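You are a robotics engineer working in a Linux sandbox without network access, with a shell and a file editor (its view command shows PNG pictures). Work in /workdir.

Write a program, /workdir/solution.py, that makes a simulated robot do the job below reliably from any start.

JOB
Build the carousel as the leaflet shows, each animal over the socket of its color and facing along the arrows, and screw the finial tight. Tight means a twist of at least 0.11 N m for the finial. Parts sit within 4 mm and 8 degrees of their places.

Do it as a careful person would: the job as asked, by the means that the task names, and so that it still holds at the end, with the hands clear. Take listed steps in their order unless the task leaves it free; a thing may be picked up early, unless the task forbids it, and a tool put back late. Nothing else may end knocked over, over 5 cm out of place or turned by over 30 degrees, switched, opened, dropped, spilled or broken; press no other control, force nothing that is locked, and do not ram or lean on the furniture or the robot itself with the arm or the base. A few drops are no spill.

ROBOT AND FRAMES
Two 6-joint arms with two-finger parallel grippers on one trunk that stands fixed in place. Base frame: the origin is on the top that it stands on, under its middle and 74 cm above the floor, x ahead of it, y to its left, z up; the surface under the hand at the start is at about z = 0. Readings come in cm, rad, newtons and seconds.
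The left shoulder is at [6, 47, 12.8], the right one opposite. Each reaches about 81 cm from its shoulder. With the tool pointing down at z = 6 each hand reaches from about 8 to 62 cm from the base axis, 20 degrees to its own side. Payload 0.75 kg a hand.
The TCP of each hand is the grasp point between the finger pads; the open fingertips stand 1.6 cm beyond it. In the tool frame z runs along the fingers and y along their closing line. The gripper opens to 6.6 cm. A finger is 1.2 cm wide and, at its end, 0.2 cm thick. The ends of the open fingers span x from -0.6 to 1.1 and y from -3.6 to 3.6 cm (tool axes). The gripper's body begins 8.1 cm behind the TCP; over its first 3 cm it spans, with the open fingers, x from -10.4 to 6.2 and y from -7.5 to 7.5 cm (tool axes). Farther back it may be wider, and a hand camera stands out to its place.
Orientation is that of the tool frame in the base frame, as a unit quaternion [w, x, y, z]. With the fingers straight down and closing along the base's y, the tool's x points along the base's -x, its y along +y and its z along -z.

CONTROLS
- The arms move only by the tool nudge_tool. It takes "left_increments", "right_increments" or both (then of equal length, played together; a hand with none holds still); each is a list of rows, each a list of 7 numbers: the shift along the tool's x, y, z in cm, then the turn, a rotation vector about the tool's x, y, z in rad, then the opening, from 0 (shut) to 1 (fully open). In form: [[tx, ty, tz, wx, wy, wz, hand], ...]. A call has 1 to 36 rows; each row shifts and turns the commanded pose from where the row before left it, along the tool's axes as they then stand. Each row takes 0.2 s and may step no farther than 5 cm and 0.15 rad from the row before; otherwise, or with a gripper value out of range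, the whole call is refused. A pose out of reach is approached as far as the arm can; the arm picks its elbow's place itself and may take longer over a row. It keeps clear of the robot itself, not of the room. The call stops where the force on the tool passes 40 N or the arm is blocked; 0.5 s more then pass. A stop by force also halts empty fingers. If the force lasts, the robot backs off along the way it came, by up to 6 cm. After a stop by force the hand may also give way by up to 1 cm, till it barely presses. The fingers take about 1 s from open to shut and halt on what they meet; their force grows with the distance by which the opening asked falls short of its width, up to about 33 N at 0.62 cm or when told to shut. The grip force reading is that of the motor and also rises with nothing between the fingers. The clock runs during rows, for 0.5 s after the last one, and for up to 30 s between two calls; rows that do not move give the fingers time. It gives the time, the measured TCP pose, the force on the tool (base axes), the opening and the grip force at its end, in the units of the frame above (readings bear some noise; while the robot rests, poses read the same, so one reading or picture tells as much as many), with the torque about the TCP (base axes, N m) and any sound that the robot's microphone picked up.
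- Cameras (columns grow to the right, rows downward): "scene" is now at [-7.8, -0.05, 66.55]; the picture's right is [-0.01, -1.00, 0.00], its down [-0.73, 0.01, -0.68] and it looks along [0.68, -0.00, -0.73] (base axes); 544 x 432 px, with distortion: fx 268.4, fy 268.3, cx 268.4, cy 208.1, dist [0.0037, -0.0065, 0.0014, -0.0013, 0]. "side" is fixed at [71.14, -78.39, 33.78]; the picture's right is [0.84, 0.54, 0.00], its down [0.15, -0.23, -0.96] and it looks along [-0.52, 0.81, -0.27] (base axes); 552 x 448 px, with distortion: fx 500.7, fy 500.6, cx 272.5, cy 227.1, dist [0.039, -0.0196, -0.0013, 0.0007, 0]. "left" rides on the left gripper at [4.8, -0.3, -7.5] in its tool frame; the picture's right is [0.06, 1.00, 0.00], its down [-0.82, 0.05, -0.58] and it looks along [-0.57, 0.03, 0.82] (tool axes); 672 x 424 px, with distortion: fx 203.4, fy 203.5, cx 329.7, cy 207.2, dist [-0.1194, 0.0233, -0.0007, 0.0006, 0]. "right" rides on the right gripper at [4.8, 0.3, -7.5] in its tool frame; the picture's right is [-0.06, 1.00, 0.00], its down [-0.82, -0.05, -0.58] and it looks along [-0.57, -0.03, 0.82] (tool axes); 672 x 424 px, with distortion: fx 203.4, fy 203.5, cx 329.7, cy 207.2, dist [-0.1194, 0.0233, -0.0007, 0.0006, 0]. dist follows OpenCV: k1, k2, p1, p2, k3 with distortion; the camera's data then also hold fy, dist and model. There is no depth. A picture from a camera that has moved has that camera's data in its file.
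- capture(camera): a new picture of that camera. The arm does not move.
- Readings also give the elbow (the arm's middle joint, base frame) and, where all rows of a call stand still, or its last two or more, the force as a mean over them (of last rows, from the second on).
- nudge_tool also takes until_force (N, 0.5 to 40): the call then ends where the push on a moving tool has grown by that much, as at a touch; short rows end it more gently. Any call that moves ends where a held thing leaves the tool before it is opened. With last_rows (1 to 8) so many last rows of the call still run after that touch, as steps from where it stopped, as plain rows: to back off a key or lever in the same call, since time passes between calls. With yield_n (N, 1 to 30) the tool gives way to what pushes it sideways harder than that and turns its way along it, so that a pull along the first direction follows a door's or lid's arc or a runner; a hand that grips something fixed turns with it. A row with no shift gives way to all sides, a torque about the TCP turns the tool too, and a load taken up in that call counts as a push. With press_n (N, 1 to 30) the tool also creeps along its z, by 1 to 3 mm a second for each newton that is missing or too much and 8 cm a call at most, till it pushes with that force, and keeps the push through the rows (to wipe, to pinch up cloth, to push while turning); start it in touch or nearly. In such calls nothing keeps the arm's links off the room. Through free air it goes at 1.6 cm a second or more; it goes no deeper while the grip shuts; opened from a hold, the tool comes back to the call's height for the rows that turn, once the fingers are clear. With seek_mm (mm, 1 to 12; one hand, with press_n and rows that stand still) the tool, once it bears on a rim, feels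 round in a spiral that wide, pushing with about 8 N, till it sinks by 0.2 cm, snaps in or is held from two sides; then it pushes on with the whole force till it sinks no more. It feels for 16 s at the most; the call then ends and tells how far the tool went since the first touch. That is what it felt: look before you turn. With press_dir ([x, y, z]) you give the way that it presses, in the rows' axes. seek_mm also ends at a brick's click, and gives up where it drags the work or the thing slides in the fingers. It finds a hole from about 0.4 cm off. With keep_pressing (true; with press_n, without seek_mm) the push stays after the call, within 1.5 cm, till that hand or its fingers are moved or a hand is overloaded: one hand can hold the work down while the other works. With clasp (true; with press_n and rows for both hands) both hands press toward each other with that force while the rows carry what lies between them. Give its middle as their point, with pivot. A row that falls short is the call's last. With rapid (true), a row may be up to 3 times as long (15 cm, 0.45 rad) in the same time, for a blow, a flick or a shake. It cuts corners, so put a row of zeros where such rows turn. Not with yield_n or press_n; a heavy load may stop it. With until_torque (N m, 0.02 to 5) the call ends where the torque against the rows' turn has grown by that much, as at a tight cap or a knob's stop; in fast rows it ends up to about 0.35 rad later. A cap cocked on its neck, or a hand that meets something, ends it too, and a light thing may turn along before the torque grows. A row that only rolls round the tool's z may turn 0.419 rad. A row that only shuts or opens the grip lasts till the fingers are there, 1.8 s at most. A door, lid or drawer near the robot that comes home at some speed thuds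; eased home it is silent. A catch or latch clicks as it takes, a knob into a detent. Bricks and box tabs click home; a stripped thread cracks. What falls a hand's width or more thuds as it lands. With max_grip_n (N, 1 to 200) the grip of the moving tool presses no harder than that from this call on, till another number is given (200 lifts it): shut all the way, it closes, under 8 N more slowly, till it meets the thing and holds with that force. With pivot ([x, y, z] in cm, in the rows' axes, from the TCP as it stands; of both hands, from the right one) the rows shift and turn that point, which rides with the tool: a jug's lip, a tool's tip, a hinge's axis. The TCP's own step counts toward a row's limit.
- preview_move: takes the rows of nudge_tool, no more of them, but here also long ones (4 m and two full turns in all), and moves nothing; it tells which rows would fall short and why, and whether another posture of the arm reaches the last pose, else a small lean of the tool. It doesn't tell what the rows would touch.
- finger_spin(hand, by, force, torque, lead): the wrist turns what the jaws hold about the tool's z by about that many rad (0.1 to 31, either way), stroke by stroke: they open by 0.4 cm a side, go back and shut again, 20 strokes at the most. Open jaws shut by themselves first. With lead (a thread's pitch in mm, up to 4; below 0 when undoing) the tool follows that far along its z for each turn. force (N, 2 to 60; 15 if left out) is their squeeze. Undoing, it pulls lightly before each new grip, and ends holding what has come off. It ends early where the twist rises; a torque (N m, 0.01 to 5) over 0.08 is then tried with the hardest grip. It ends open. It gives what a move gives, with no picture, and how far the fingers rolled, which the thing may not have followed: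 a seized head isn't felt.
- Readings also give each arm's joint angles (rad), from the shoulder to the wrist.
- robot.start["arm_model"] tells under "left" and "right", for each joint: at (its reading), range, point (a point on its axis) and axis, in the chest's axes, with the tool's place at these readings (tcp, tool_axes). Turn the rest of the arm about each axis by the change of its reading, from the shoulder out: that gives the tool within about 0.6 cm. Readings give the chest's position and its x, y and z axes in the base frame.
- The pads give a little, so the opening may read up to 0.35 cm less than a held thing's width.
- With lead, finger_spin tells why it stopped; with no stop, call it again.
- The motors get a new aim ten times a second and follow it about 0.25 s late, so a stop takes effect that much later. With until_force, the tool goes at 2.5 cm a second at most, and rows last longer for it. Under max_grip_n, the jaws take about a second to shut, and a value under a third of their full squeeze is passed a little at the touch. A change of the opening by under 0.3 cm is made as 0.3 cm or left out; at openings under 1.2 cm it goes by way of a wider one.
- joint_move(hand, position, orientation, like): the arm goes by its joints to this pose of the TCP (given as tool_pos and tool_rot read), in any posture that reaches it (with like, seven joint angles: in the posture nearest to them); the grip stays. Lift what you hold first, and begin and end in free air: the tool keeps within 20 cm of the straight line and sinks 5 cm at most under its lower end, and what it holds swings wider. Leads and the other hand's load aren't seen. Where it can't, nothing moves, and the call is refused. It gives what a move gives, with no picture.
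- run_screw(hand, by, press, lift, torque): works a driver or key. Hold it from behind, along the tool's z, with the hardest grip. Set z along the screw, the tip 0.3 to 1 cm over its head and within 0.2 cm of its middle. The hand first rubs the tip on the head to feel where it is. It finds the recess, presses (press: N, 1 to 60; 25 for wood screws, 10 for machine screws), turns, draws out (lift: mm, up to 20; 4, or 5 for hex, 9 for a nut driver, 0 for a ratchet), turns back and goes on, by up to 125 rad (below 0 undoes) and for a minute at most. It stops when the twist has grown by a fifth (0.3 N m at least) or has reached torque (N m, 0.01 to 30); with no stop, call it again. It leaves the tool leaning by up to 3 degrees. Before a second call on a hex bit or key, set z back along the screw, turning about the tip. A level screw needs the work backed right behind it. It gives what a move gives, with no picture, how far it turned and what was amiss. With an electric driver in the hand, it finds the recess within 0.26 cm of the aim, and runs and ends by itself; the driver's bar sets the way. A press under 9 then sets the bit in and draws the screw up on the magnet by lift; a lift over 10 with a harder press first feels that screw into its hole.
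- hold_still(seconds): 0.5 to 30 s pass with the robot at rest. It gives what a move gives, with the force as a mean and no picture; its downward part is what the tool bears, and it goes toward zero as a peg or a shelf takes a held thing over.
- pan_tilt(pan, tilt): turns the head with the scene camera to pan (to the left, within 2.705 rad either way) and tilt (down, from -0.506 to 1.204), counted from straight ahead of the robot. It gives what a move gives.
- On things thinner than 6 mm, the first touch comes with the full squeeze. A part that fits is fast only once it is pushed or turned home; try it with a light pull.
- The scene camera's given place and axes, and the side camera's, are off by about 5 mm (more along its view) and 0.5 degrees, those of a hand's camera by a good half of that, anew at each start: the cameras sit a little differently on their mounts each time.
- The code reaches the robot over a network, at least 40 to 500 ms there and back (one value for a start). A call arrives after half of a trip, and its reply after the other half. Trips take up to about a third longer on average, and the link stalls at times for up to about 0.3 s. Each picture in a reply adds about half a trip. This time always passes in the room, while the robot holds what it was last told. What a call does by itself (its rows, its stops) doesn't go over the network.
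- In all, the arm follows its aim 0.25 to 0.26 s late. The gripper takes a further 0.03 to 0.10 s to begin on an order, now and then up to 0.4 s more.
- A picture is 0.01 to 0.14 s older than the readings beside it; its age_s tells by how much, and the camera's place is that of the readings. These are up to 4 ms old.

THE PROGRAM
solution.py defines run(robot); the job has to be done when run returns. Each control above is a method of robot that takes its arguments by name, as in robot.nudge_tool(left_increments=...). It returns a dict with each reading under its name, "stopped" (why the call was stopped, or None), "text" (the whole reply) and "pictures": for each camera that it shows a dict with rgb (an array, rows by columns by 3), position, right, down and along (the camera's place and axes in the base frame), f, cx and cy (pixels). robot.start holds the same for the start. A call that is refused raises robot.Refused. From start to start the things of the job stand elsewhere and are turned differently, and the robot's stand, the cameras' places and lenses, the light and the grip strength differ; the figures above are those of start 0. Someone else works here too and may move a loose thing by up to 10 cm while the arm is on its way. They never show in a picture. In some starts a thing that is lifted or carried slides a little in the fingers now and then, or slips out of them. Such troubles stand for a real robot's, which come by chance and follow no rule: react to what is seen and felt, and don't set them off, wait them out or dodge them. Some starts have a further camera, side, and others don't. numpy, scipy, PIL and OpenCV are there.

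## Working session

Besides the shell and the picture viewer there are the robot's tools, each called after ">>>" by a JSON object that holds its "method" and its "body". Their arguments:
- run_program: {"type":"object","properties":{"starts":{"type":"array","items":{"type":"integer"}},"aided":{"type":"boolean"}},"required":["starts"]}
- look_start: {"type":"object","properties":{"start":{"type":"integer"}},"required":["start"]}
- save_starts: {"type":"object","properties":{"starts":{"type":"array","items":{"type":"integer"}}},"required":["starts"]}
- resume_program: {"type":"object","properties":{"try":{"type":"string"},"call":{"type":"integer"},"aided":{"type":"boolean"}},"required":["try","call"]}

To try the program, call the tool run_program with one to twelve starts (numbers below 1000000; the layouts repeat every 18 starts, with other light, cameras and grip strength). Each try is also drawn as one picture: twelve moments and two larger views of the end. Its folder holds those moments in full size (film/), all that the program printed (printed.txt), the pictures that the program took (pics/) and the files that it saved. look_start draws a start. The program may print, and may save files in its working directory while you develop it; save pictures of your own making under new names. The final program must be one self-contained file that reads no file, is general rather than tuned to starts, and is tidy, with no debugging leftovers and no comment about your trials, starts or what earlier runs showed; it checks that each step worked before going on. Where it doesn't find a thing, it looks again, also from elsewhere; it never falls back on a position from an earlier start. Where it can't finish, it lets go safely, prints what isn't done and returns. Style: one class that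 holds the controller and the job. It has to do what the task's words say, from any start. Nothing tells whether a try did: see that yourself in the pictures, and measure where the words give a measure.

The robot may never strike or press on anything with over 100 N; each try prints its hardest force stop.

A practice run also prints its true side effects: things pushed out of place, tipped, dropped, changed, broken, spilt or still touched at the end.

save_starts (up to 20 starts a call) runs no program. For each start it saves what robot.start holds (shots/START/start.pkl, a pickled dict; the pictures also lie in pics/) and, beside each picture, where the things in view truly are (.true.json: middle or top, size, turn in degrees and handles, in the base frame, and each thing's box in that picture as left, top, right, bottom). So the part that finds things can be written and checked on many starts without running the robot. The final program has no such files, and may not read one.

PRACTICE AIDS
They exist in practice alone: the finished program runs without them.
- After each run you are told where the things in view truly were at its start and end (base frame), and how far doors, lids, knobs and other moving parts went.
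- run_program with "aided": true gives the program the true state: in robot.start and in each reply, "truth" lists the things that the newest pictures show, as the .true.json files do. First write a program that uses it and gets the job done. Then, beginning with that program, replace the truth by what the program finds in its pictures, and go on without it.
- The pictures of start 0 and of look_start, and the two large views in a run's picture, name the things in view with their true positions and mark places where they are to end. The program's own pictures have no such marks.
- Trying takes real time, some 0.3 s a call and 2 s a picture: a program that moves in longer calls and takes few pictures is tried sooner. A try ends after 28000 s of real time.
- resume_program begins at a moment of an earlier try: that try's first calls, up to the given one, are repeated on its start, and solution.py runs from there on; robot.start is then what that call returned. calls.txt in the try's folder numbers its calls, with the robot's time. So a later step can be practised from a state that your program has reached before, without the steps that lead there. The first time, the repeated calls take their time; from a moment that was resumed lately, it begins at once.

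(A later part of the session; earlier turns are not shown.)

```bash
cd /workdir && cat src/c_vision.py
```

```text
# -------------------------------------------------------------------- vision

# hue, half its range, least saturation, least brightness
PAINTS = {"purple": (270, 26, 0.28, 0.10), "blue": (219, 16, 0.42, 0.14), "teal": (173, 27, 0.22, 0.10),
          "green": (125, 32, 0.28, 0.10), "yellow": (48, 15, 0.52, 0.20), "orange": (23, 11, 0.58, 0.22),
          "red": (0, 13, 0.48, 0.15), "pink": (332, 19, 0.30, 0.22), "wood": (35, 13, 0.32, 0.25)}
BOARD_COLOR = np.array([0.38, 0.405, 0.435])


def ramp(value):
    return np.clip(0.5 + value, 0, 1)


def picture_pose(picture):
    left, _, right = np.linalg.svd(np.stack([picture["right"], picture["down"], picture["along"]], 1))
    pose = shift(picture["position"])
    pose[:3, :3] = left @ right
    return pose


def make_view(picture, pose, gain):
    """A white-balanced picture with its camera's pose; `free` marks the pixels that nothing hides."""
    rgb = picture["rgb"] / np.float32(255)
    rgb *= np.float32(gain) + rgb ** 3 * np.float32(gain.mean() - gain)  # highlights carry less of the cast
    return SimpleNamespace(rgb=rgb, hsv=cv2.cvtColor(cv2.GaussianBlur(rgb, (0, 0), 0.6), cv2.COLOR_RGB2HSV),
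                           picture=picture, pose=pose, free=np.ones(rgb.shape[:2], bool), paints={},
                           focal=np.array([picture["f"], picture.get("fy", picture["f"])]),
                           middle=np.array([picture["cx"], picture["cy"]]),
                           lens=np.array(picture.get("dist", np.zeros(5)), float))


def pixels(view, points):
    """Where points given in the camera's axes show in the picture."""
    depth = np.maximum(points[..., 2], 1e-3)
    x, y = points[..., 0] / depth, points[..., 1] / depth
    k1, k2, p1, p2, k3 = view.lens
    square = np.minimum(x * x + y * y, 6)
    scale = 1 + square * (k1 + square * (k2 + square * k3))
    return view.middle + view.focal * np.stack([x * scale + 2 * p1 * x * y + p2 * (square + 2 * x * x),
                                                y * scale + 2 * p2 * x * y + p1 * (square + 2 * y * y)], -1)


def project(view, points):
    return pixels(view, carry(inverse(view.pose), points))


def sight(view, spots):
    """Lines of sight through pixels, in the camera's axes and at depth one."""
    flat = ((np.asarray(spots, float) - view.middle) / view.focal).reshape(-1, 1, 2)
    flat = cv2.undistortPointsIter(flat, np.eye(3), view.lens, None, None, (3, 30, 1e-9))[:, 0]
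    return np.c_[flat, np.ones(len(flat))]


def ground(view, spots, height):
    """The points at a height that show in these pixels."""
    rays, eye = sight(view, spots) @ view.pose[:3, :3].T, view.pose[:3, 3]
    return eye + rays * (height - eye[2]) / np.minimum(rays[:, 2:], -1e-3)


def paint_map(view, paint):
    """How much each pixel looks like a paint, from 0 to 1."""
    if paint not in view.paints:
        hue, saturation, value = np.moveaxis(view.hsv, 2, 0)
        if paint == "steel":
            match = np.ones(value.shape)
        elif paint == "board":
            match = ramp((view.rgb[..., 2] - view.rgb[..., 0]) / (value + 0.05) / 0.08) * ramp((0.42 - saturation) / 0.1)
        elif paint == "white":
            match = ramp((value - 0.15) / 0.1) * ramp((0.28 - saturation) / 0.1)
        elif paint == "brass":
            glint = ramp((value - 0.55) / 0.1) * ramp((saturation - 0.15) / 0.08) * ramp((11 - np.abs(hue - 57)) / 4)
            match = np.max([paint_map(view, "yellow"), glint, view.picture["rgb"].min(2) > 245], 0)
        elif paint == "striped":
            blend = ramp((22 - np.abs((hue + 180) % 360 - 180)) / 6) * ramp((saturation - 0.1) / 0.08)
            match = np.maximum(paint_map(view, "red"), ramp((value - 0.5) / 0.15) * np.maximum(blend, ramp((0.16 - saturation) / 0.08)))
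        else:
            middle, span, vivid, bright = PAINTS[paint]
            match = (ramp((span - np.abs((hue - middle + 180) % 360 - 180)) / 6)
                     * ramp((saturation - vivid) / 0.12) * ramp((value - bright) / 0.08))
        view.paints[paint] = match.astype(np.float32)
    return view.paints[paint]


def read_mask(mask, spots, border=4):
    """A mask's values at pixels; false near and beyond the picture's border."""
    spots = np.rint(spots)
    inside = np.all((spots >= border) & (spots < np.array(mask.shape[::-1]) - border), -1)
    inside[inside] = mask[spots[inside][:, 1].astype(int), spots[inside][:, 0].astype(int)] > 0
    return inside


def widen(mask, reach):
    disc = cv2.getStructuringElement(cv2.MORPH_ELLIPSE, (2 * reach + 1, 2 * reach + 1))
    return cv2.dilate(mask.astype(np.uint8), disc) > 0


def outline(view, corners, spacing):
    """Points along the outline of a convex piece, and the outline's direction at each, in the camera's axes."""
    ahead = corners[corners[:, 2] > 0.3]
    if len(ahead) < 3:
        return np.zeros((0, 3)), np.zeros((0, 3))
    starts = ahead[cv2.convexHull(np.float32(ahead[:, :2] / ahead[:, 2:]), returnPoints=False)[:, 0]]
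    ends = np.roll(starts, -1, 0)
    spans = np.minimum(length(pixels(view, ends) - pixels(view, starts)), 900) + 1e-6
    bounds = np.r_[0, np.cumsum(spans)]
    count = int(np.clip(bounds[-1] / spacing, 10, 300))
    marks = (np.arange(count) + 0.5) / count * bounds[-1]
    edge = np.searchsorted(bounds, marks) - 1
    share = (marks - bounds[edge]) / spans[edge]
    share = share * starts[edge, 2] / (share * starts[edge, 2] + (1 - share) * ends[edge, 2])
    along = (ends - starts)[edge]
    return starts[edge] + share[:, None] * along, unit(along)


def fill(mask, spots):
    if len(spots):
        cv2.fillPoly(mask, [np.int32(np.clip(spots, -4000, 4000) * 8)], 1, shift=3)


def silhouette(view, pieces, pose):
    """The pixels that convex pieces at a pose cover."""
    mask = np.zeros(view.free.shape, np.uint8)
    seen = inverse(view.pose) @ pose
    for corners in pieces:
        fill(mask, pixels(view, outline(view, carry(seen, corners), 2)[0]))
    return mask > 0


def find_edges(view, spots, normals, paint, reach, shade):
    """How far along each normal an edge lies, in pixels, and whether there is one.

    At the edge the paint ends (shade 0) or falls into shade (1), or the shade ends (-1).
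    """
    steps = np.arange(-reach - 3, reach + 3.1, 0.5)
    grid = np.float32(spots[:, None] + steps[:, None] * normals[:, None])
    colors = cv2.remap(view.rgb, grid, None, cv2.INTER_CUBIC)
    middle = np.arange(6, len(steps) - 6)
    change = colors[:, middle - 1] - colors[:, middle + 1]
    slope = np.maximum(change.sum(2) * 0.6 * shade, 0) if shade else length(change)
    score = slope / (slope + 0.1) * np.exp(-0.5 * (steps[middle] / (reach + 1)) ** 2)
    match = cv2.remap(paint_map(view, paint), grid, None, cv2.INTER_LINEAR)
    match = (match + np.roll(match, 1, 1) + np.roll(match, -1, 1)) / 3
    if shade >= 0:
        score *= match[:, middle - 3]
    if shade <= 0 and paint not in ("white", "steel"):
        score *= 1 - match[:, middle + 4]
    best = middle[score.argmax(1)]
    across = colors[np.arange(len(best))[:, None], best[:, None] + np.arange(-4, 5)]
    step = across[:, 0] - across[:, -1]
    contrast = np.sum(step ** 2, 1) + 1e-6
    cover = np.clip(np.sum((across - across[:, -1:]) * step[:, None], 2) / contrast[:, None], -0.2, 1.2)
    offsets = steps[best] - 2.25 + 0.5 * cover.sum(1)
    return offsets, (score.max(1) > 0.12) & (np.abs(offsets - steps[best]) < 1.1) & (contrast > 0.005)


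def leeway(eye, points, ring):
    """How far inside the other end of a bore the lines from an eye through points pass."""
    hits = eye + (points - eye) * (ring[:, 2:].mean() - eye[2]) / (points[:, 2:] - eye[2] + 1e-9)
    return BORE - length(hits[:, :2])


def contours(view, shape, seen):
    """A shape's visible outlines and bore rims: points in the camera's axes, their pixels, normals, paint and kind."""
    curves = []
    for paint, pieces in shape.coats.items():
        outlines, covered = [outline(view, carry(seen, corners), 3) for corners in pieces], None
        if len(pieces) > 1:
            covered = np.zeros(view.free.shape, np.uint8)
            for points, _ in outlines:
                fill(covered, pixels(view, points))
        curves.append((*(np.concatenate(part) for part in zip(*outlines)), paint, covered, 0))
    eye = inverse(seen)[:3, 3]
    for bore in shape.rims:
        if bore.facing * unit(eye - bore.points.mean(0))[2] > 0.4:
            along = bore.facing * unit(np.roll(bore.points, -1, 0) - np.roll(bore.points, 1, 0)) @ seen[:3, :3].T
            edges = [(bore.points, np.ones(len(along), bool), 1)]
            if bore.beyond is not None:
                near, far = leeway(eye, bore.points, bore.beyond), leeway(eye, bore.beyond, bore.points)
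                edges = [(bore.points, near < -0.13, 1), (bore.points, near > 0, 0),
                         (bore.beyond, far > 0.1, -1), (bore.beyond, (far > 0) & (far <= 0.1), 0)]
            curves += [(carry(seen, points[chosen]), along[chosen], bore.paint, None, shade) for points, chosen, shade in edges]
    for points, along, paint, covered, shade in curves:
        spots = pixels(view, points)
        tangents = unit(pixels(view, points + 1e-3 * along) - spots)
        normals = np.stack([tangents[:, 1], -tangents[:, 0]], 1)
        usable = read_mask(view.free, spots) & (length(points) < 2.4 * points[:, 2])
        if covered is not None:
            usable &= ~read_mask(covered, spots + 1.8 * normals)
        if usable.any():
            yield points[usable], spots[usable], normals[usable], paint, shade


def match_contour(view, shape, seen, reach):
    """Pairs points on a shape's contour with edges in the picture; `seen` is its pose in the camera's axes."""
    found, tried = [(np.zeros((0, 3)), np.zeros((0, 2)), np.zeros(0))], 0
    for points, spots, normals, paint, shade in contours(view, shape, seen):
        offsets, good = find_edges(view, spots, normals, paint, reach, shade)
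        found.append((carry(inverse(seen), points[good]), normals[good], (np.sum(spots * normals, 1) + offsets)[good]))
        tried += len(points)
    return *(np.concatenate(f) for f in zip(*found)), tried


def align(pairs, place, spread, reaches, start=None):
    """Fits parameters so that contours lie on the pictures' edges.

    `pairs` lists (view, shape); `place(parameters)` gives each shape's pose in its camera's axes;
    `spread` tells how far from zero each parameter is expected. Returns the parameters and the
    share of the visible contour that lies on an edge.
    """
    spread = np.asarray(spread, float)
    values = np.zeros(len(spread)) if start is None else np.array(start, float)
    share = 0.0
    for reach in reaches:
        matches = [match_contour(view, shape, seen, reach) for (view, shape), seen in zip(pairs, place(values))]

        def misses(trial):
            return np.concatenate([np.sum(pixels(view, carry(seen, points)) * normals, 1) - edges
                                   for (view, _), seen, (points, normals, edges, _) in zip(pairs, place(trial), matches)])

        miss = misses(values)
        slopes = np.stack([(misses(values + 1e-4 * step) - miss) / 1e-4 for step in np.eye(len(values))], 1)
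        for _ in range(3):
            weights = 1 / (1 + (4 * miss / reach) ** 2) / max(1, reach / 2)
            change = np.linalg.solve(slopes.T @ (slopes * weights[:, None]) + np.diag(spread ** -2),
                                     -slopes.T @ (miss * weights) - values / spread ** 2)
            values, miss = values + change, miss + slopes @ change
        share = np.sum(np.exp(-miss ** 2)) / max(12, sum(match[3] for match in matches))
    return values, share


def fit_pose(views, shape, pose, spread, reaches=(6, 4, 3, 2, 2), pivot=None):
    """Refines a shape's pose; `spread` holds shifts along, then turns about the axes of `pivot`."""
    pivot = shift(spot_of(pose, shape.middle)) if pivot is None else pivot
    eyes, local = [inverse(view.pose) @ pivot for view in views], inverse(pivot) @ pose

    def place(step):
        moved = twist(step) @ local
        return [eye @ moved for eye in eyes]

    step, share = align([(view, shape) for view in views], place, spread, reaches)
    return pivot @ twist(step) @ local, share


def best_fit(view, shape, poses, spread, reaches=(6, 4, 3, 2, 2), pivot=None, enough=0.7):
    """The best fit from several guesses, the likeliest first, and its score from 0 to 1."""
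    best = (poses[0], 0.0)
    for k, pose in enumerate(poses):
        pose, share = fit_pose([view], shape, pose, spread, reaches, pivot)
        score = share * min(1.0, 1.15 * coverage(view, shape, pose)[1])
        if score > best[1] + 0.08 * (k > 0):
            best = (pose, score)
        if best[1] > enough:
            break
    return best


def find_blobs(view, paint, least, allowed=True, bridge=0):
    """Masks of the connected patches of a paint, largest first; gaps up to twice `bridge` are closed."""
    painted = ~widen(~widen((paint_map(view, paint) > 0.5) & allowed, int(bridge)), int(bridge))
    count, labels, stats, _ = cv2.connectedComponentsWithStats(np.uint8(painted & view.free & allowed))
    areas = stats[:, cv2.CC_STAT_AREA]
    return [labels == k for k in sorted(range(1, count), key=lambda k: -areas[k])[:12] if areas[k] >= least]


def centroid(mask):
    return np.argwhere(mask).mean(0)[::-1]


def nearest_blob(view, paint, spot, size):
    """The patch of a paint that best passes for a thing of a size near a spot, or None."""
    scale = view.focal[0] / length(spot - view.pose[:3, 3])
    middle = project(view, [spot])[0]
    blobs = [(length(centroid(blob) - middle) / scale + 0.5 * abs(np.log(blob.sum() / (size * scale) ** 2)), k, blob)
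             for k, blob in enumerate(find_blobs(view, paint, 0.12 * (size * scale) ** 2, bridge=size * scale / 25))]
    return min(blobs)[2] if blobs and min(blobs)[0] < 3.5 + size / 4 else None


def tangent_planes(view, blob):
    """Planes through the camera that touch a patch all round, as normals and offsets."""
    rim = np.argwhere(widen(blob, 1) & ~blob)[:, ::-1]
    rays = unit(sight(view, rim) @ view.pose[:3, :3].T)
    middle = unit(rays.mean(0))
    across = unit(np.cross(middle, view.pose[:3, 1]))
    ways = carry(turn(Z, np.arange(24) * 15 * DEG), [(1, 0, 0)])[:, 0, :2] @ np.array([across, np.cross(middle, across)])
    reaches = rays @ ways.T / (rays @ middle)[:, None]
    normals = unit(ways - (reaches.max(0) - 0.5 / view.focal[0])[:, None] * middle)
    normals = normals[read_mask(view.free, rim[reaches.argmax(0)])]
    return normals, normals @ view.pose[:3, 3]


def attitudes(shape):
    """Orientations that cover all the ways in which a part may stand, lie or lean."""
    if shape.radius > 5:
        return np.eye(4)[None]
    rings = [(lean, max(1, round(np.sin(lean * DEG) * 28))) for lean in range(0, 91 if shape.two_ended else 181, 15)]
    axes = np.concatenate([turn(Z, np.arange(count) * 2 * np.pi / count) @ turn(Y, lean * DEG) for lean, count in rings])
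    spins = turn(Z, np.arange(1 if shape.rounded else 24) * 15 * DEG)
    return (axes[:, None] @ spins).reshape(-1, 4, 4)


def agreement(views, blobs, shape, pose):
    """How well a shape's silhouettes match the patches, from 0 to 1."""
    shares = []
    for view, blob in zip(views, blobs):
        drawn = silhouette(view, shape.pieces, pose) & view.free
        patch = np.zeros(blob.shape, np.uint8)
        cv2.drawContours(patch, cv2.findContours(np.uint8(blob), cv2.RETR_EXTERNAL, cv2.CHAIN_APPROX_SIMPLE)[0], -1, 1, -1)
        shares.append(np.sum(drawn & (patch > 0)) / np.sum(drawn | (patch > 0)))
    return np.mean(shares)


def coverage(view, shape, pose):
    """The share of a shape's silhouette that is in plain view, and the share of that which bears its paints."""
    drawn = silhouette(view, shape.pieces, pose)
    visible = drawn & view.free
    painted = np.max([paint_map(view, paint)[visible] for paint in shape.coats], 0)
    return visible.sum() / max(1, drawn.sum()), painted.sum() / max(1, visible.sum())


def turn_to_sockets(views, pose):
    """Turns the platform's pose until its sockets lie on their colors."""
    poses = pose @ turn(Z, np.arange(180) * 2 * DEG)
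    votes = np.zeros(len(poses))
    for view, paint in product(views, SOCKET_PAINTS):
        spots = carry(poses, lathe([(0.7, SOCKET_TOP)], socket_spot(paint), 8))
        votes += read_mask(paint_map(view, paint) > 0.5, project(view, spots)).sum(1)
    return poses[votes.argmax()]


def locate(views, shape, spot):
    """A part's pose near a spot, in whatever attitude, and how well it explains the views (0 to 1)."""
    size = np.prod(np.ptp(shape.corners, axis=0)) ** (1 / 3) if shape.radius < 5 else 1.4 * shape.radius
    found = [(view, nearest_blob(view, "brass" if shape is WASHER else shape.patch, spot, size)) for view in views]
    views, blobs = [view for view, blob in found if blob is not None], [blob for _, blob in found if blob is not None]
    if len(views) < 2:
        return None, 0.0
    normals, offsets = (np.concatenate(part) for part in zip(*map(tangent_planes, views, blobs)))
    if len(normals) < 16:
        return None, 0.0
    turned = attitudes(shape)
    goals = offsets - np.array([(corners @ normals.T).max(0) for corners in carry(turned, shape.corners - shape.middle)])
    weights = np.ones(goals.shape)
    for _ in range(4):
        weighted = weights[..., None] * normals
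        middles = np.linalg.solve(np.swapaxes(weighted, 1, 2) @ normals + 1e-3 * np.eye(3),
                                  (np.sum(weighted * goals[..., None], 1) + 1e-3 * spot)[..., None])[..., 0]
        weights = 1 / (1 + ((middles @ normals.T - goals) / 0.15) ** 2)
    misfit, best = -np.log(weights).mean(1), (None, 0.0)
    for _ in range(4 if shape.rounded else 10):
        k = misfit.argmin()
        if np.isinf(misfit[k]):
            break
        pose = shift(middles[k]) @ turned[k] @ shift(-shape.middle)
        if shape is PLATFORM:
            pose = turn_to_sockets(views, pose)
        pose, share = fit_pose(views, shape, pose, [0.5] * 3 + [0.3] * 3, (6, 4, 3, 2, 2))
        fit = coverage(views[0], shape, pose)[1] if shape.radius > 5 else agreement(views, blobs, shape, pose)
        best = max(best, (pose, (fit + share) / 2), key=lambda option: option[1])
        likeness = np.einsum("nij,ij->nj", turned[:, :3, :3], turned[k, :3, :3])
        misfit[(likeness[:, 2] if shape.rounded else likeness.min(1)) > np.cos(25 * DEG)] = np.inf
    return best


def settle(views, shape, pose):
    """Takes a part that nearly stands or lies flat to do so, where the views bear that out."""
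    middle, ways = spot_of(pose, shape.middle), pose[:3, :3].T
    ups = [ways[2], -ways[2], *([unit(UP - ways[2] * ways[2, 2])] if shape.rounded else [ways[1], -ways[1]])]
    up = max(ups, key=lambda way: way[2])
    if up[2] < np.cos(9 * DEG):
        return pose
    level = shift(middle) @ twist(np.r_[0, 0, 0, np.cross(up, UP)]) @ shift(-middle) @ pose
    level, share = fit_pose(views, shape, level, [0.3, 0.3, 0.3, 1e-4, 1e-4, 0.2], (3, 2, 2))
    return level if share > 0.85 * fit_pose(views, shape, pose, [1e-4] * 6, (2,))[1] else pose
```

```bash
cd /workdir && cat src/d_motion.py src/e_find.py
```

```text
# ---------------------------------------------------------------- the builder

PLAY = np.array([0.0035, 0.013, 0.008, 0.006, 0.006, 0.006])
SAG = np.array([0, 0.005, 0.01, 0, 0, 0])
PARKED = np.array([0.0, -0.75, 2.15, 0.0, 1.3, 0.0])
PEDESTAL = ((12, -12.8, -10.5), (10.6, -10.5, -6), (12, -6, 3))  # radii and heights that a hand keeps from a shoulder
REGRASP = 5.0  # what it costs to set a part down on the way
# target on the board (y toward the arm's side), azimuth from the arm's own (toward its side), tilt, roll
CALIBRATION_VIEWS = (((4, 33), 0, 5, 0), ((4, 28), 0, 25, 80), ((0, 0), 0, 15, 0), ((0, 0), 0, 35, 90),
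                     ((0, 0), 25, 40, 180), ((0, 0), -25, 40, 180), ((0, 0), 0, 30, -90), ((-6, 14), 0, 0, -40))
STEPS = ((WASHER, None), (PLATFORM, None), (TEAL_DRUM, None), (YELLOW_DRUM, None),
         *((POLE, socket) for socket in SOCKET_PAINTS),
         (SHORT_BEAD, "yellow"), (SHORT_BEAD, "pink"), (LONG_BEAD, "green"), (LONG_BEAD, "blue"),
         (RABBIT, "pink"), (DUCK, "yellow"), (SNAIL, "green"), (WHALE, "blue"), (CANOPY, None), (RING, None), (FINIAL, None))
# how a part may have slid between the pads: along the tool's x and z, and about its y
SLIPS = ((0, 0, 0), (0, 0, 0.15), (0, 0, -0.15), (0.35, 0.35, 0), (-0.35, 0.35, 0), (0, 0, 0.35), (0, 0, -0.35))
SEARCH_SPOTS = [(x, y * side, 2.0) for side in (1, -1) for x, y in ((-8, 8), (9, 9), (8, 30), (-16, 28))]
LOOKING_HEIGHT = 8.0  # keeps a searching hand above whatever may lie on the table unnoticed
FIRST_TURN = 42 * DEG  # enough for the finial to catch the thread
TWIST = 0.14  # N m at which the finial counts as tight, with a margin over the 0.11 asked for
NEARBY = np.r_[np.zeros((1, 3)), lathe([(0.1, 0)], sides=6)]
AROUND = np.stack(np.meshgrid(*[np.linspace(-0.6, 0.6, 31)] * 2, [0.0]), -1)[:, :, 0]  # where a mouth may lie from its sighting
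DABS = (5, 6, 7, 7)  # how often a held part is dabbed at its mouth after each sighting
EMPTY = 0.25  # shut fingers that read less than this hold nothing
MOVES = 20  # how many moves one step may take


class Setback(Exception):
    """A step went wrong in a way that a fresh look and another try may mend."""


class CarouselBuilder:
    """Holds the arms' controller, what is known of the scene, and the job."""

    def __init__(self, robot):
        self.robot = robot
        self.arms = [SimpleNamespace(name=name, side=side, shoulder=shift([6, 47 * side, 12.8]), base=None,
                                     offsets=np.zeros(6), mount=CAMERA_MOUNT[name], gain=np.ones(3), opening=WIDEST,
                                     sag=SAG, mast=MAST_TOP * UP, load=None, parked=False, adrift=True)
                     for name, side in (("left", 1), ("right", -1))]
        self.read(robot.start)
        for arm in self.arms:
            arm.base, arm.command = arm.shoulder, arm.reading
        self.fixtures, self.things = [], []
        self.head_gain, self.to_world = np.ones(3), np.eye(4)
        self.shunned = []  # tool poses in which taking a part has failed
        self.tight = False

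    # ---- moving the arms

    def read(self, reply):
        for arm in self.arms:
            w, x, y, z = reply[arm.name + "_tool_rot"]
            pose = shift(reply[arm.name + "_tool_pos"])
            pose[:3, :3] = Rotation.from_quat([x, y, z, w]).as_matrix()
            arm.reading = backward(inverse(arm.shoulder) @ pose)
            arm.joints = arm.reading + arm.offsets
            arm.width, arm.posture = reply[arm.name + "_width"], reply[arm.name + "_joint angles"]
        return reply

    @staticmethod
    def tool(arm, joints=None):
        return arm.base @ forward(arm.joints if joints is None else joints)

    @staticmethod
    def solve(arm, poses):
        """Joint angles for tool poses, and how far each stays within the arm's limits (below 0: outside)."""
        local = inverse(arm.base) @ poses
        joints = backward(local)
        joints[..., 5] = wrap(joints[..., 5] - arm.offsets[5]) + arm.offsets[5]
        read = joints - arm.offsets
        room = np.minimum(read - LOWEST, HIGHEST - read).min(-1)
        room = np.minimum(room, (read[..., 2] - UPPER_BEND - 0.2) / 2)
        return joints, np.minimum(room, (WRIST_REACH - length(spot_of(local, -HAND * UP))) / 10)

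    def drive(self, arm, commands, speed, **options):
        """Sends joint commands as rows of tool steps, at most `speed` cm each."""
        corners = np.vstack([arm.command, commands])
        marks = np.linspace(0, len(corners) - 1, 40 * len(corners))
        dense = np.stack([np.interp(marks, np.arange(len(corners)), column) for column in corners.T], 1)
        poses = forward(dense)
        turns = np.arccos(np.clip((np.einsum("nij,nij->n", poses[1:, :3, :3], poses[:-1, :3, :3]) - 1) / 2, -1, 1))
        effort = np.max([length(np.diff(poses[:, :3, 3], axis=0)) / speed, turns / min(0.14, 0.07 * speed),
                         np.abs(np.diff(dense, axis=0)).max(1) / 0.16], 0)
        effort = np.r_[0, np.cumsum(effort + 1e-9)]
        marks = np.linspace(0, effort[-1], int(effort[-1]) + 2)
        waypoints = np.stack([np.interp(marks, effort, column) for column in dense.T], 1)
        self.play(arm, waypoints[1:], **options)

    def play(self, arm, commands, **options):
        """Sends joint commands, one a row."""
        arm.parked = False
        for first in range(0, len(commands), 36):
            poses = forward(np.vstack([arm.command, commands[first:first + 36]]))
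            rows = [[*map(float, untwist(step)), float(arm.opening / WIDEST)] for step in inverse(poses[:-1]) @ poses[1:]]
            reply = self.read(self.robot.nudge_tool(**{arm.name + "_increments": rows}, **options))
            arm.command = commands[first + len(rows) - 1]
            if reply["stopped"] or "out of reach" in reply["text"] or np.abs(wrap(arm.reading - arm.command)).max() > 0.2:
                arm.command, arm.adrift = arm.reading, True
                raise Setback(f"the {arm.name} arm stopped: {reply['stopped'] or 'short of its goal'}")

    def anchor(self, arm):
        """Gives the arm an absolute aim where it stands, so that its command is known exactly."""
        joints = np.clip(arm.reading - arm.sag, LOWEST, HIGHEST)
        pose = arm.shoulder @ forward(joints)
        x, y, z, w = Rotation.from_matrix(pose[:3, :3]).as_quat().tolist()
        with suppress(self.robot.Refused):
            reply = self.read(self.robot.joint_move(hand=arm.name, position=pose[:3, 3].tolist(), orientation=[w, x, y, z],
                                                    like=list(map(float, arm.posture))))
            arm.command, arm.adrift = joints, bool(reply["stopped"])

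    def glide(self, arm, path, speed=1.0, free=True, **options):
        """Follows joint angles, leading each joint by its play; in free air, also learns how the joints sag."""
        if arm.adrift:
            self.anchor(arm)
        reached, command, ways, commands = arm.joints, arm.command, np.zeros(6), []
        for goal in np.atleast_2d(path):
            moving = np.abs(goal - reached) > 0.0012
            ways = np.where(moving, np.sign(goal - reached), ways)
            command = np.where(moving, goal - arm.offsets - arm.sag + ways * PLAY, command)
            reached = np.where(moving, goal, reached)
            commands.append(np.clip(command, LOWEST, HIGHEST))
        self.drive(arm, commands, speed, **options)
        if free:
            sag = np.clip(arm.reading - arm.command + ways * PLAY, -0.06, 0.06)
            arm.sag = np.where(ways != 0, sag, arm.sag)

    def line(self, arm, goal, start=None, joints=None):
        """Joint angles along the tool's straight way to a pose."""
        start = self.tool(arm) if start is None else start
        step = untwist(inverse(start) @ goal)
        count = int(length(step[:3]) / 1.5 + length(step[3:]) / 0.1) + 1
        path = self.solve(arm, np.array([start @ twist(step * k / count) for k in range(1, count + 1)]))[0]
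        path[:, 5] = np.unwrap(np.r_[(arm.joints if joints is None else joints)[5], path[:, 5]])[1:]
        return path

    def slide(self, arm, goal, speed=1.0, tolerance=None):
        """Moves straight to a pose; with a tolerance, corrects until the tool is read there."""
        self.glide(arm, self.line(arm, goal), speed)
        for _ in range(4 if tolerance else 0):
            start = self.tool(arm)[:3, 3]
            miss = length(goal[:3, 3] - start)
            if miss < tolerance:
                break
            self.glide(arm, self.line(arm, goal)[-1])
            if miss > max(0.6, 4 * length(self.tool(arm)[:3, 3] - start)):
                raise Setback(f"something is in the way of the {arm.name} hand")

    def rise(self, arm, height):
        """Lifts the tool straight up, as far as the arm reaches."""
        goals = shift(np.outer(np.linspace(height, 0.5, 8), UP)) @ self.tool(arm)
        reached = self.solve(arm, goals)[1] > 0
        if reached.any():
            self.slide(arm, goals[reached.argmax()], speed=1.5)

    def grip(self, arm, opening, **options):
        arm.opening = float(np.clip(opening, 0, WIDEST))
        self.play(arm, np.tile(arm.command, (2, 1)), **options)

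    # ---- keeping clear

    def solids(self, without=None, floors=True):
        result = self.fixtures + FLOORS * floors
        for thing in self.things:
            if thing is without:
                continue
            if thing.sure or thing.shape.rounded:
                result += [solid(piece, thing.shape.rounded, thing.pose) for piece in thing.shape.pieces]
            else:
                result.append(solid(lathe([(3, 0), (3, 4)]), True, thing.pose))
        return result

    def clearance(self, arm, joints, balls, solids):
        return self.gaps(arm, joints, balls, solids).min(-1)

    def gaps(self, arm, joints, balls, solids, horizon=9.0):
        """How far the forearm, and balls that ride with the tool, stay from the solids."""
        poses = self.tool(arm, joints)
        elbow = spot_of(arm.base @ turn(Z, joints[..., 0]) @ turn(Y, joints[..., 1]), UPPER_ARM)
        wrist = spot_of(poses, -HAND * UP)
        forearm = wrist[..., None, :] + np.linspace(0.1, 0.7, 6)[:, None] * (elbow - wrist)[..., None, :]
        points = np.concatenate([carry(poses, balls[:, :3]), forearm], -2)
        return distance(solids, points, horizon) - np.r_[balls[:, 3], np.full(6, 4.0)]

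    def bulk(self, arm):
        """Balls that cover the gripper and what it holds."""
        if arm.load is None:
            return hand_balls(max(arm.opening, arm.width))
        shape = arm.load.shape
        points = np.concatenate([shape.middle + (shape.corners[::2] - shape.middle) * scale for scale in (1, 0.66, 0.33)])
        return np.vstack([hand_balls(arm.width), np.c_[carry(arm.hold, points), np.full(len(points), 0.1)]])

    def raised(self, arm, joints, rise, radius):
        """Joint angles that lift the tool and draw the wrist in, turning the tool as little as can be."""
        now, height = unbend(joints)
        height = min(height + rise, 50)
        inward = now - min(now, radius, np.sqrt((WRIST_REACH - 1) ** 2 - height ** 2))
        step = spot_of(turn(Z, joints[0]), (-inward, 0, height - unbend(joints)[1]))
        result = joints + wrap(backward(shift(step) @ forward(joints)) - joints)
        return np.clip(result, LOWEST + arm.offsets + 0.03, HIGHEST + arm.offsets - 0.03)

    def travel(self, arm, goal, margin=2.0, opening=None):
        """Gets the other arm out of the way and goes to joint angles; a new opening is taken once there is room for it."""
        for other in self.arms:
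            if other is not arm and not other.parked:
                self.park(other)
        if opening and self.clearance(arm, arm.joints, hand_balls(opening), self.solids()) > 0.4:
            arm.opening = opening
        self.cross(arm, goal, margin)
        if opening and arm.opening != opening:
            self.grip(arm, opening)

    def cross(self, arm, goal, margin):
        """Goes to joint angles by the lowest way that keeps a margin from everything."""
        if arm.load is None and np.abs(arm.sag - SAG).max() > 0.025:
            arm.sag, arm.adrift = SAG, True
        balls, solids, ends = self.bulk(arm), self.solids(arm.load), (arm.joints, goal)
        gaps = self.clearance(arm, np.array(ends), balls, solids)
        tips = self.tool(arm, np.array(ends))[:, :3, 3]
        best = (-np.inf, None)
        for level, radius in ((0, 60), (10, 60), (16, 60), (24, 60), (29, 60), (24, 36), (34, 40), (40, 26)):
            way = [[self.raised(arm, end, max(0, level - tip[2]) * share, 60 + (radius - 60) * (share > 1 - 1e-6))
                    for share in (0.25, 0.5, 0.75, 1)] for end, tip in zip(ends, tips)]
            corners = [ends[0], *way[0], *way[1][::-1], goal] if level else ends
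            path = np.concatenate([np.linspace(a, b, int(np.abs(b - a) @ [40, 40, 35, 12, 14, 8]) + 2)[1:]
                                   for a, b in zip(corners, corners[1:])])
            away = length(self.tool(arm, path)[:, None, :3, 3] - tips)
            needed = np.minimum(margin, (gaps - 0.25 + 0.12 * away).min(1))
            spare = (self.clearance(arm, path, balls, solids) - needed).min()
            best = max(best, (spare, path), key=lambda option: option[0])
            if spare >= 0:
                break
        self.glide(arm, best[1], speed=3.0 if arm.load else 4.0)

    def park(self, arm):
        self.cross(arm, PARKED, 3.0)
        arm.parked = True

    # ---- calibration

    def look(self, arm):
        picture = self.robot.capture(camera=arm.name)["pictures"][arm.name]
        reading = backward(inverse(arm.shoulder) @ picture_pose(picture) @ inverse(CAMERA_MOUNT[arm.name]))
        arm.view = self.hand_view(arm, picture, reading, arm.width)
        return arm.view

    def hand_view(self, arm, picture, reading, width):
        tool = self.tool(arm, reading + arm.offsets)
        view = make_view(picture, tool @ arm.mount, arm.gain)
        view.tool, view.reading = tool, reading
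        fingers, dark = silhouette(view, finger_pieces(width), tool), (view.hsv[..., 2] < 0.3) & (view.hsv[..., 1] < 0.5)
        view.free = ~widen(~widen(~fingers, 3) | widen(fingers, 6) & dark, 2)
        return view

    def viewpoint(self, arm, target, attitude, span, angle=14 * DEG):
        """Tool poses that show a target just beyond the fingertips, `span` from the camera."""
        ahead = arm.mount[:3, 3] + span * np.array([-np.sin(angle), 0, np.cos(angle)])
        return shift(target) @ attitude @ shift(-ahead)

    def bearing(self, arm, spot):
        return heading(np.asarray(spot)[..., :2] - arm.base[:2, 3])

    def find_board(self):
        """Finds the work board with the head camera and makes it the world's frame."""
        for pan, tilt in ((0, 1.0), (0, 0.8), (0.4, 0.9), (-0.4, 0.9)):
            self.robot.pan_tilt(pan=pan, tilt=tilt)
            picture = self.robot.capture(camera="scene")["pictures"]["scene"]
< truncated lines 268-296 >
                views.append(self.look(arm))
        arm.gain = self.balance(views, np.eye(4))
        views = [self.hand_view(arm, view.picture, view.reading, arm.width) for view in views]
        readings, base = np.array([view.reading for view in views]), arm.base
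        spread = np.r_[[0.04] * 6, 0.8, 0.8, 0.25, [0.002] * 3, [0.3] * 3, [0.006] * 3]

        def cameras(x):
            return base @ twist(x[6:12]) @ forward(readings + x[:6]) @ CAMERA_MOUNT[arm.name] @ twist(x[12:])

        values = np.zeros(len(spread))
        for _ in range(3):
            marks = {}
            for k, (view, camera) in enumerate(zip(views, cameras(values))):
                view.pose = camera
                expected, blobs = silhouette(view, BASE.pieces, np.eye(4)) & view.free, find_blobs(view, "purple", 2500)
                if blobs and 0.6 < blobs[0].sum() / max(1, expected.sum()) < 1.6:
                    marks[k] = project(view, [BASE.middle])[0] + centroid(blobs[0]) - centroid(expected)
            if len(marks) < 3:
                raise Setback(f"the {arm.name} camera does not show the base")
            values = least_squares(lambda x: np.r_[x / spread, np.concatenate(
                [pixels(views[k], spot_of(inverse(cameras(x)[k]), BASE.middle)) - mark for k, mark in marks.items()]) / 3],
                values, loss="soft_l1").x
        values, share = align([(view, shape) for view in views for shape in (BOARD, BASE)],
                              lambda x: np.repeat(inverse(cameras(x)), 2, 0), spread, (14, 9, 6, 4, 3, 2, 2), values)
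        if share < 0.45:
            raise Setback(f"the {arm.name} camera's pictures do not fit the board")
        arm.offsets, arm.base = values[:6], base @ twist(values[6:12])
        arm.mount, arm.joints = CAMERA_MOUNT[arm.name] @ twist(values[12:]), arm.reading + values[:6]
        return share

    def prepare(self):
        """Clears the view, finds the board and calibrates both arms."""
        for arm in self.arms:
            self.slide(arm, shift([-3, 0, 32 - self.tool(arm)[2, 3]]) @ self.tool(arm), speed=4)
            self.glide(arm, [np.r_[0, arm.joints[1:]], PARKED], speed=4)
            arm.parked = True
        self.things = []
        self.to_world = to_world = inverse(self.find_board())
        self.fixtures = FIXTURES + [solid(lathe([(6, 0), (6, 7)]), True, to_world),
                                    solid(block((-8, -3, 0), (3, 3, 70)), False, to_world)]
        for arm in self.arms:
            arm.base = to_world @ arm.shoulder
            self.fixtures += [solid(lathe([(radius, low), (radius, high)]), True, arm.base) for radius, low, high in PEDESTAL]
        for spot in RACK_SPOTS:
            self.note(POLE, shift(spot), True)
        self.note(WASHER, shift(WASHER_SPOT), True)
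        for arm in self.arms:
            self.calibrate(arm)


    # ---- finding the parts

    def note(self, shape, pose, sure):
        thing = SimpleNamespace(shape=shape, pose=pose, sure=sure, seated=False, socket=None, area=0.0)
        self.things.append(thing)
        return thing

    def forget(self, thing):
        self.things = [other for other in self.things if other is not thing]

    def head_view(self):
        """A head picture, aligned with the board, with the arms and the leaflet masked."""
        picture = self.robot.capture(camera="scene")["pictures"]["scene"]
        view = make_view(picture, self.to_world @ picture_pose(picture), self.head_gain)
        hidden = np.uint8(silhouette(view, [LEAFLET], np.eye(4)))
        for arm in self.arms:
            balls, tool = self.bulk(arm), self.tool(arm)
            elbow = spot_of(arm.base @ turn(Z, arm.joints[0]) @ turn(Y, arm.joints[1]), UPPER_ARM)
            links = np.r_[np.linspace(arm.base[:3, 3], elbow, 10), np.linspace(elbow, spot_of(tool, -HAND * UP), 10)]
            points = carry(inverse(view.pose), np.r_[carry(tool, balls[:, :3]), links])
            for point, radius in zip(points, np.r_[balls[:, 3], np.full(20, 4.0)] + 0.7):
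                if point[2] > 10:
                    cv2.circle(hidden, np.int32(pixels(view, point)).tolist(), int(view.focal[0] * radius / point[2]), 1, -1)
        view.free = hidden == 0
        start = view.pose
        step, _ = align([(view, BOARD), (view, BASE)], lambda x: [inverse(start @ twist(x))] * 2,
                        [0.5] * 3 + [0.01] * 3, (8, 5, 3, 2))
        view.pose = start @ twist(step)
        return view

    def surveys(self):
        """Looks over the table ever more thoroughly, and pauses after each look."""
        table = carry(self.to_world, block((3, -54, 0), (63, 54, 0)))
        yield self.survey(self.head_view(), table)
        for arm in self.arms:
            self.park(arm)
        yield self.survey(self.head_view(), table)
        for spot in SEARCH_SPOTS:
            for view in self.views_of(SimpleNamespace(shape=CANOPY, pose=shift(spot)), 1):
                yield self.survey(view, lathe([(16, 0)], spot))

    def survey(self, view, region):
        """Forgets things that a view shows to be gone, and notes the patches in a region that nothing explains."""
        free = view.free & ~silhouette(view, [LEAFLET], np.eye(4))
        view.free = free & ~self.drawn(view, [thing for thing in self.things if thing.seated])
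        for thing in self.things:
            if not thing.seated and thing.shape is not POLE:
                shown = read_mask(view.free, project(view, carry(thing.pose, thing.shape.corners))).mean()
                least = 0.7 if thing.shape.radius > 5 else 0.35 if thing.sure else np.inf
                if shown > 0.6 and coverage(view, thing.shape, thing.pose)[1] < least:
                    self.forget(thing)
        view.free = free & silhouette(view, [region], np.eye(4))
        self.note_patches(view)

    @staticmethod
    def drawn(view, things):
        return silhouette(view, [carry(thing.pose, piece) for thing in things for piece in thing.shape.pieces], np.eye(4))

    def bare_base(self, view):
        """The pixels in which the base shows."""
        covered = self.drawn(view, [thing for thing in self.things if thing.seated and thing.shape is PLATFORM])
        return silhouette(view, BASE.pieces, np.eye(4)) & widen(~covered, 2)

    def track_platform(self, view):
        """Measures how the platform has turned and shifted, and takes what rides on it along."""
        platform, free = self.seated(PLATFORM), view.free
        others = [t for t in self.things if t.sure and t.pose[2, 3] > platform.pose[2, 3] + 0.5 and (t.seated or t.shape.radius > 5)]
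        view.free = free & ~widen(self.drawn(view, others) | silhouette(view, MAST.pieces, np.eye(4)), 1)
        guesses = [*platform.pose @ turn(Z, np.array([0, -0.08, 0.08, -0.2, 0.2])), turn_to_sockets([view], platform.pose)]
        found = [fit_pose([view], PLATFORM, pose, [0.2, 0.2, 0.1, 1e-4, 1e-4, 0.1], (6, 4, 3, 2)) for pose in guesses]
        votes = [sum(np.sum(silhouette(view, PLATFORM.coats[paint], pose) & view.free & (paint_map(view, paint) > 0.5))
                     for paint in SOCKET_PAINTS) * share * (1 + 0.1 * (k == 0)) for k, (pose, share) in enumerate(found)]
        view.free = free
        if max(votes) > 0.8 * (view.focal[0] / length(view.pose[:3, 3] - platform.pose[:3, 3])) ** 2:
            pose = found[np.argmax(votes)][0]
            moved = shift([*pose[:2, 3], platform.pose[2, 3]]) @ turn(Z, heading(pose[:3, 0])) @ inverse(platform.pose)
            for thing in self.things:
                if thing is platform or thing.seated and thing.socket:
                    thing.pose = moved @ thing.pose

    def note_patches(self, view):
        """Notes a guess for each colored patch that no known thing explains."""
        scale = view.focal[0] / view.pose[2, 3]
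        for shapes in ([PLATFORM], [CANOPY], *([s for s in SMALL_PARTS if s.patch == paint] for paint in PAINTS)):
            shapes = [shape for shape in shapes if self.wanted(shape)]
            if not shapes:
                continue
            paint, large = shapes[0].patch, shapes[0].radius > 5
            known = self.bare_base(view) & (paint == "purple") | silhouette(view, [
                carry(thing.pose, piece) for thing in self.things for coat, pieces in thing.shape.coats.items()
                for piece in pieces if paint in (coat, thing.shape.patch) or thing.shape.radius > 5 and not thing.sure], np.eye(4))
            paint = "brass" if shapes[0] is WASHER else paint
            for blob in find_blobs(view, paint, (25 if large else 0.5) * scale ** 2, ~widen(known, int(0.7 * scale)), large * 1.5 * scale):
                rim = ground(view, np.argwhere(blob)[:, ::-1], 2.0)
                area = blob.sum() * (length(rim.mean(0) - view.pose[:3, 3]) / view.focal[0]) ** 2
                narrow, wide = sorted(cv2.minAreaRect(np.float32(rim[:, :2]))[1])
                if narrow > 11 and wide < 26 if large else 1 < area < 45:
                    shape = min(shapes, key=lambda s: abs(np.log(area / s.area)))
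                    spot = (rim.min(0) + rim.max(0)) / 2
                    self.note(shape, shift([*spot[:2], self.floor(spot)]), False).area = area

    def wanted(self, shape):
        """Whether a part of this shape is not yet accounted for."""
        return sum(thing.shape is shape and thing.sure for thing in self.things) < shape.count

    @staticmethod
    def floor(spot):
        return BOARD_TOP * bool(np.all(np.abs(spot[:2] - BOARD.middle[:2]) < np.ptp(BOARD.corners[:, :2], axis=0) / 2))

    def mask(self, view, thing):
        """Masks what stands in front of a thing, and other things of its color."""
        eye, spot = view.pose[:3, 3], spot_of(thing.pose, thing.shape.middle)
        heights, alike, ahead = carry(thing.pose, thing.shape.corners)[:, 2], [], []
        for shape, pose in [(MAST, np.eye(4)), *((t.shape, t.pose) for t in self.things if t is not thing and t.sure)]:
            threaded = shape in (MAST, POLE) and length(pose[:2, 3] - spot[:2]) < 0.8
            level = heights.max() if threaded else heights.min() + 0.15
            for paint, piece in ((paint, carry(pose, piece)) for paint, coat in shape.coats.items() for piece in coat):
                upper = np.maximum(piece, (-np.inf, -np.inf, level))
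                if thing.shape.patch in (paint, shape.patch):
                    alike.append(piece)
                elif piece[:, 2].max() > level + 0.1 and (length(upper.mean(0)[:2] - eye[:2]) < length(spot[:2] - eye[:2]) + 0.8
                                                          or length(upper.mean(0) - eye) < length(spot - eye) - 1.5):
                    ahead.append(upper)
        view.free &= ~widen(silhouette(view, alike, np.eye(4)) | self.bare_base(view) & (thing.shape.patch == "purple"), 3)
        view.free &= ~widen(silhouette(view, ahead, np.eye(4)), 2)
        return view

    def vantage(self, arm, thing, taken):
        """Joint angles for a clear, slanting look at a thing from a side not yet taken, and that side; or None."""
        spot, solids = spot_of(thing.pose, thing.shape.middle), self.solids(thing)
        azimuths, tilts, rolls, spans = np.array(list(product(range(-90, 91, 15), (0, 15, 30, 45), (0, 90, 180, -90), (0, 2.5, 5)))).T
        poses = self.viewpoint(arm, spot, aim(self.bearing(arm, spot) + azimuths * DEG, tilts * DEG, rolls * DEG),
                               (14 + 1.2 * max(thing.shape.radius, thing.shape.height / 2) + spans)[:, None])
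        joints, room = self.solve(arm, poses)
        ways = unit((poses @ arm.mount)[:, :3, 3] - spot)
        costs = np.abs(joints - arm.joints) @ [1, 1, 1, 0.3, 0.3, 0.25] + 3 * np.abs(np.arccos(ways[:, 2]) - 33 * DEG) + spans / 8
        for way in taken:
            costs += 8 * np.maximum(0, 45 * DEG - np.arccos(np.clip(ways @ way, -1, 1)))
        costs[(room < 0.05) | (poses[:, 2, 3] < LOOKING_HEIGHT)] = np.inf
        order = np.argsort(costs)[:min(120, np.isfinite(costs).sum())]
        if not len(order):
            return None
        lines = spot + ways[order, None] * np.arange(2.0, 14)[:, None]
        costs = costs[order] + 2.5 * np.maximum(0, 1.2 - distance(solids, lines).min(1))
        costs[self.clearance(arm, joints[order], hand_balls(WIDEST), self.solids()) < 1.8] = np.inf
        return (joints[order[costs.argmin()]], ways[order[costs.argmin()]]) if np.isfinite(costs.min()) else None

    def views_of(self, thing, count):
        """Yields close views of a thing, each from another side."""
        taken = []
        for arm in sorted(self.arms, key=lambda a: length(thing.pose[:2, 3] - a.base[:2, 3]) + 6 * a.parked):
            while not arm.load and len(taken) < count and (vantage := self.vantage(arm, thing, taken)):
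                self.travel(arm, vantage[0], opening=WIDEST)
                taken.append(vantage[1])
                yield self.look(arm)

    def examine(self, thing):
        """Looks at a thing closely to tell what it is and how it lies; forgets it if it is not there."""
        spot, shapes = spot_of(thing.pose, thing.shape.middle), [thing.shape]
        if not thing.sure and thing.shape.radius < 5:
            shapes += [s for s in SMALL_PARTS if s.patch == thing.shape.patch and s is not thing.shape and self.wanted(s)]
        views, score = [], 0.0
        for view in self.views_of(thing, 4):
            views.append(self.mask(view, thing))
            if len(views) > 1:
                shape, (pose, score) = max(((s, locate(views, s, spot)) for s in shapes), key=lambda option: option[1][1])
                if score > 0.75 or pose is None and len(views) > 2:
                    break
        if score < 0.55:
            self.forget(thing)
            return False
        thing.shape, thing.pose, thing.sure = shape, settle(views, shape, pose), True
        return True

    def find(self, station):
        """A loose part for a station, with its place and that of its neighbors known."""
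        shape = station.shape
        for _ in self.surveys():
            guesses = [t for t in self.things if not t.sure and t.shape.patch == shape.patch and (t.shape.radius > 5) == (shape.radius > 5)]
            for guess in sorted(guesses, key=lambda t: t.shape is not shape):
                if self.wanted(shape):
                    self.examine(guess)
            if not self.wanted(shape):
                break
        else:
            self.examine(self.note(shape, station.seats[0], False))
        loose = [thing for thing in self.things if thing.shape is shape and thing.sure and not thing.seated]
        if not loose:
            raise Setback(f"the {shape.name} is not in view")
        thing = min(loose, key=lambda t: min(length(t.pose[:2, 3] - station.mouth[:2]), 15))
        for other in self.things:
            if not other.sure and length(other.pose[:2, 3] - thing.pose[:2, 3]) < 6 + other.shape.radius + shape.radius:
                self.examine(other)
        return thing
```

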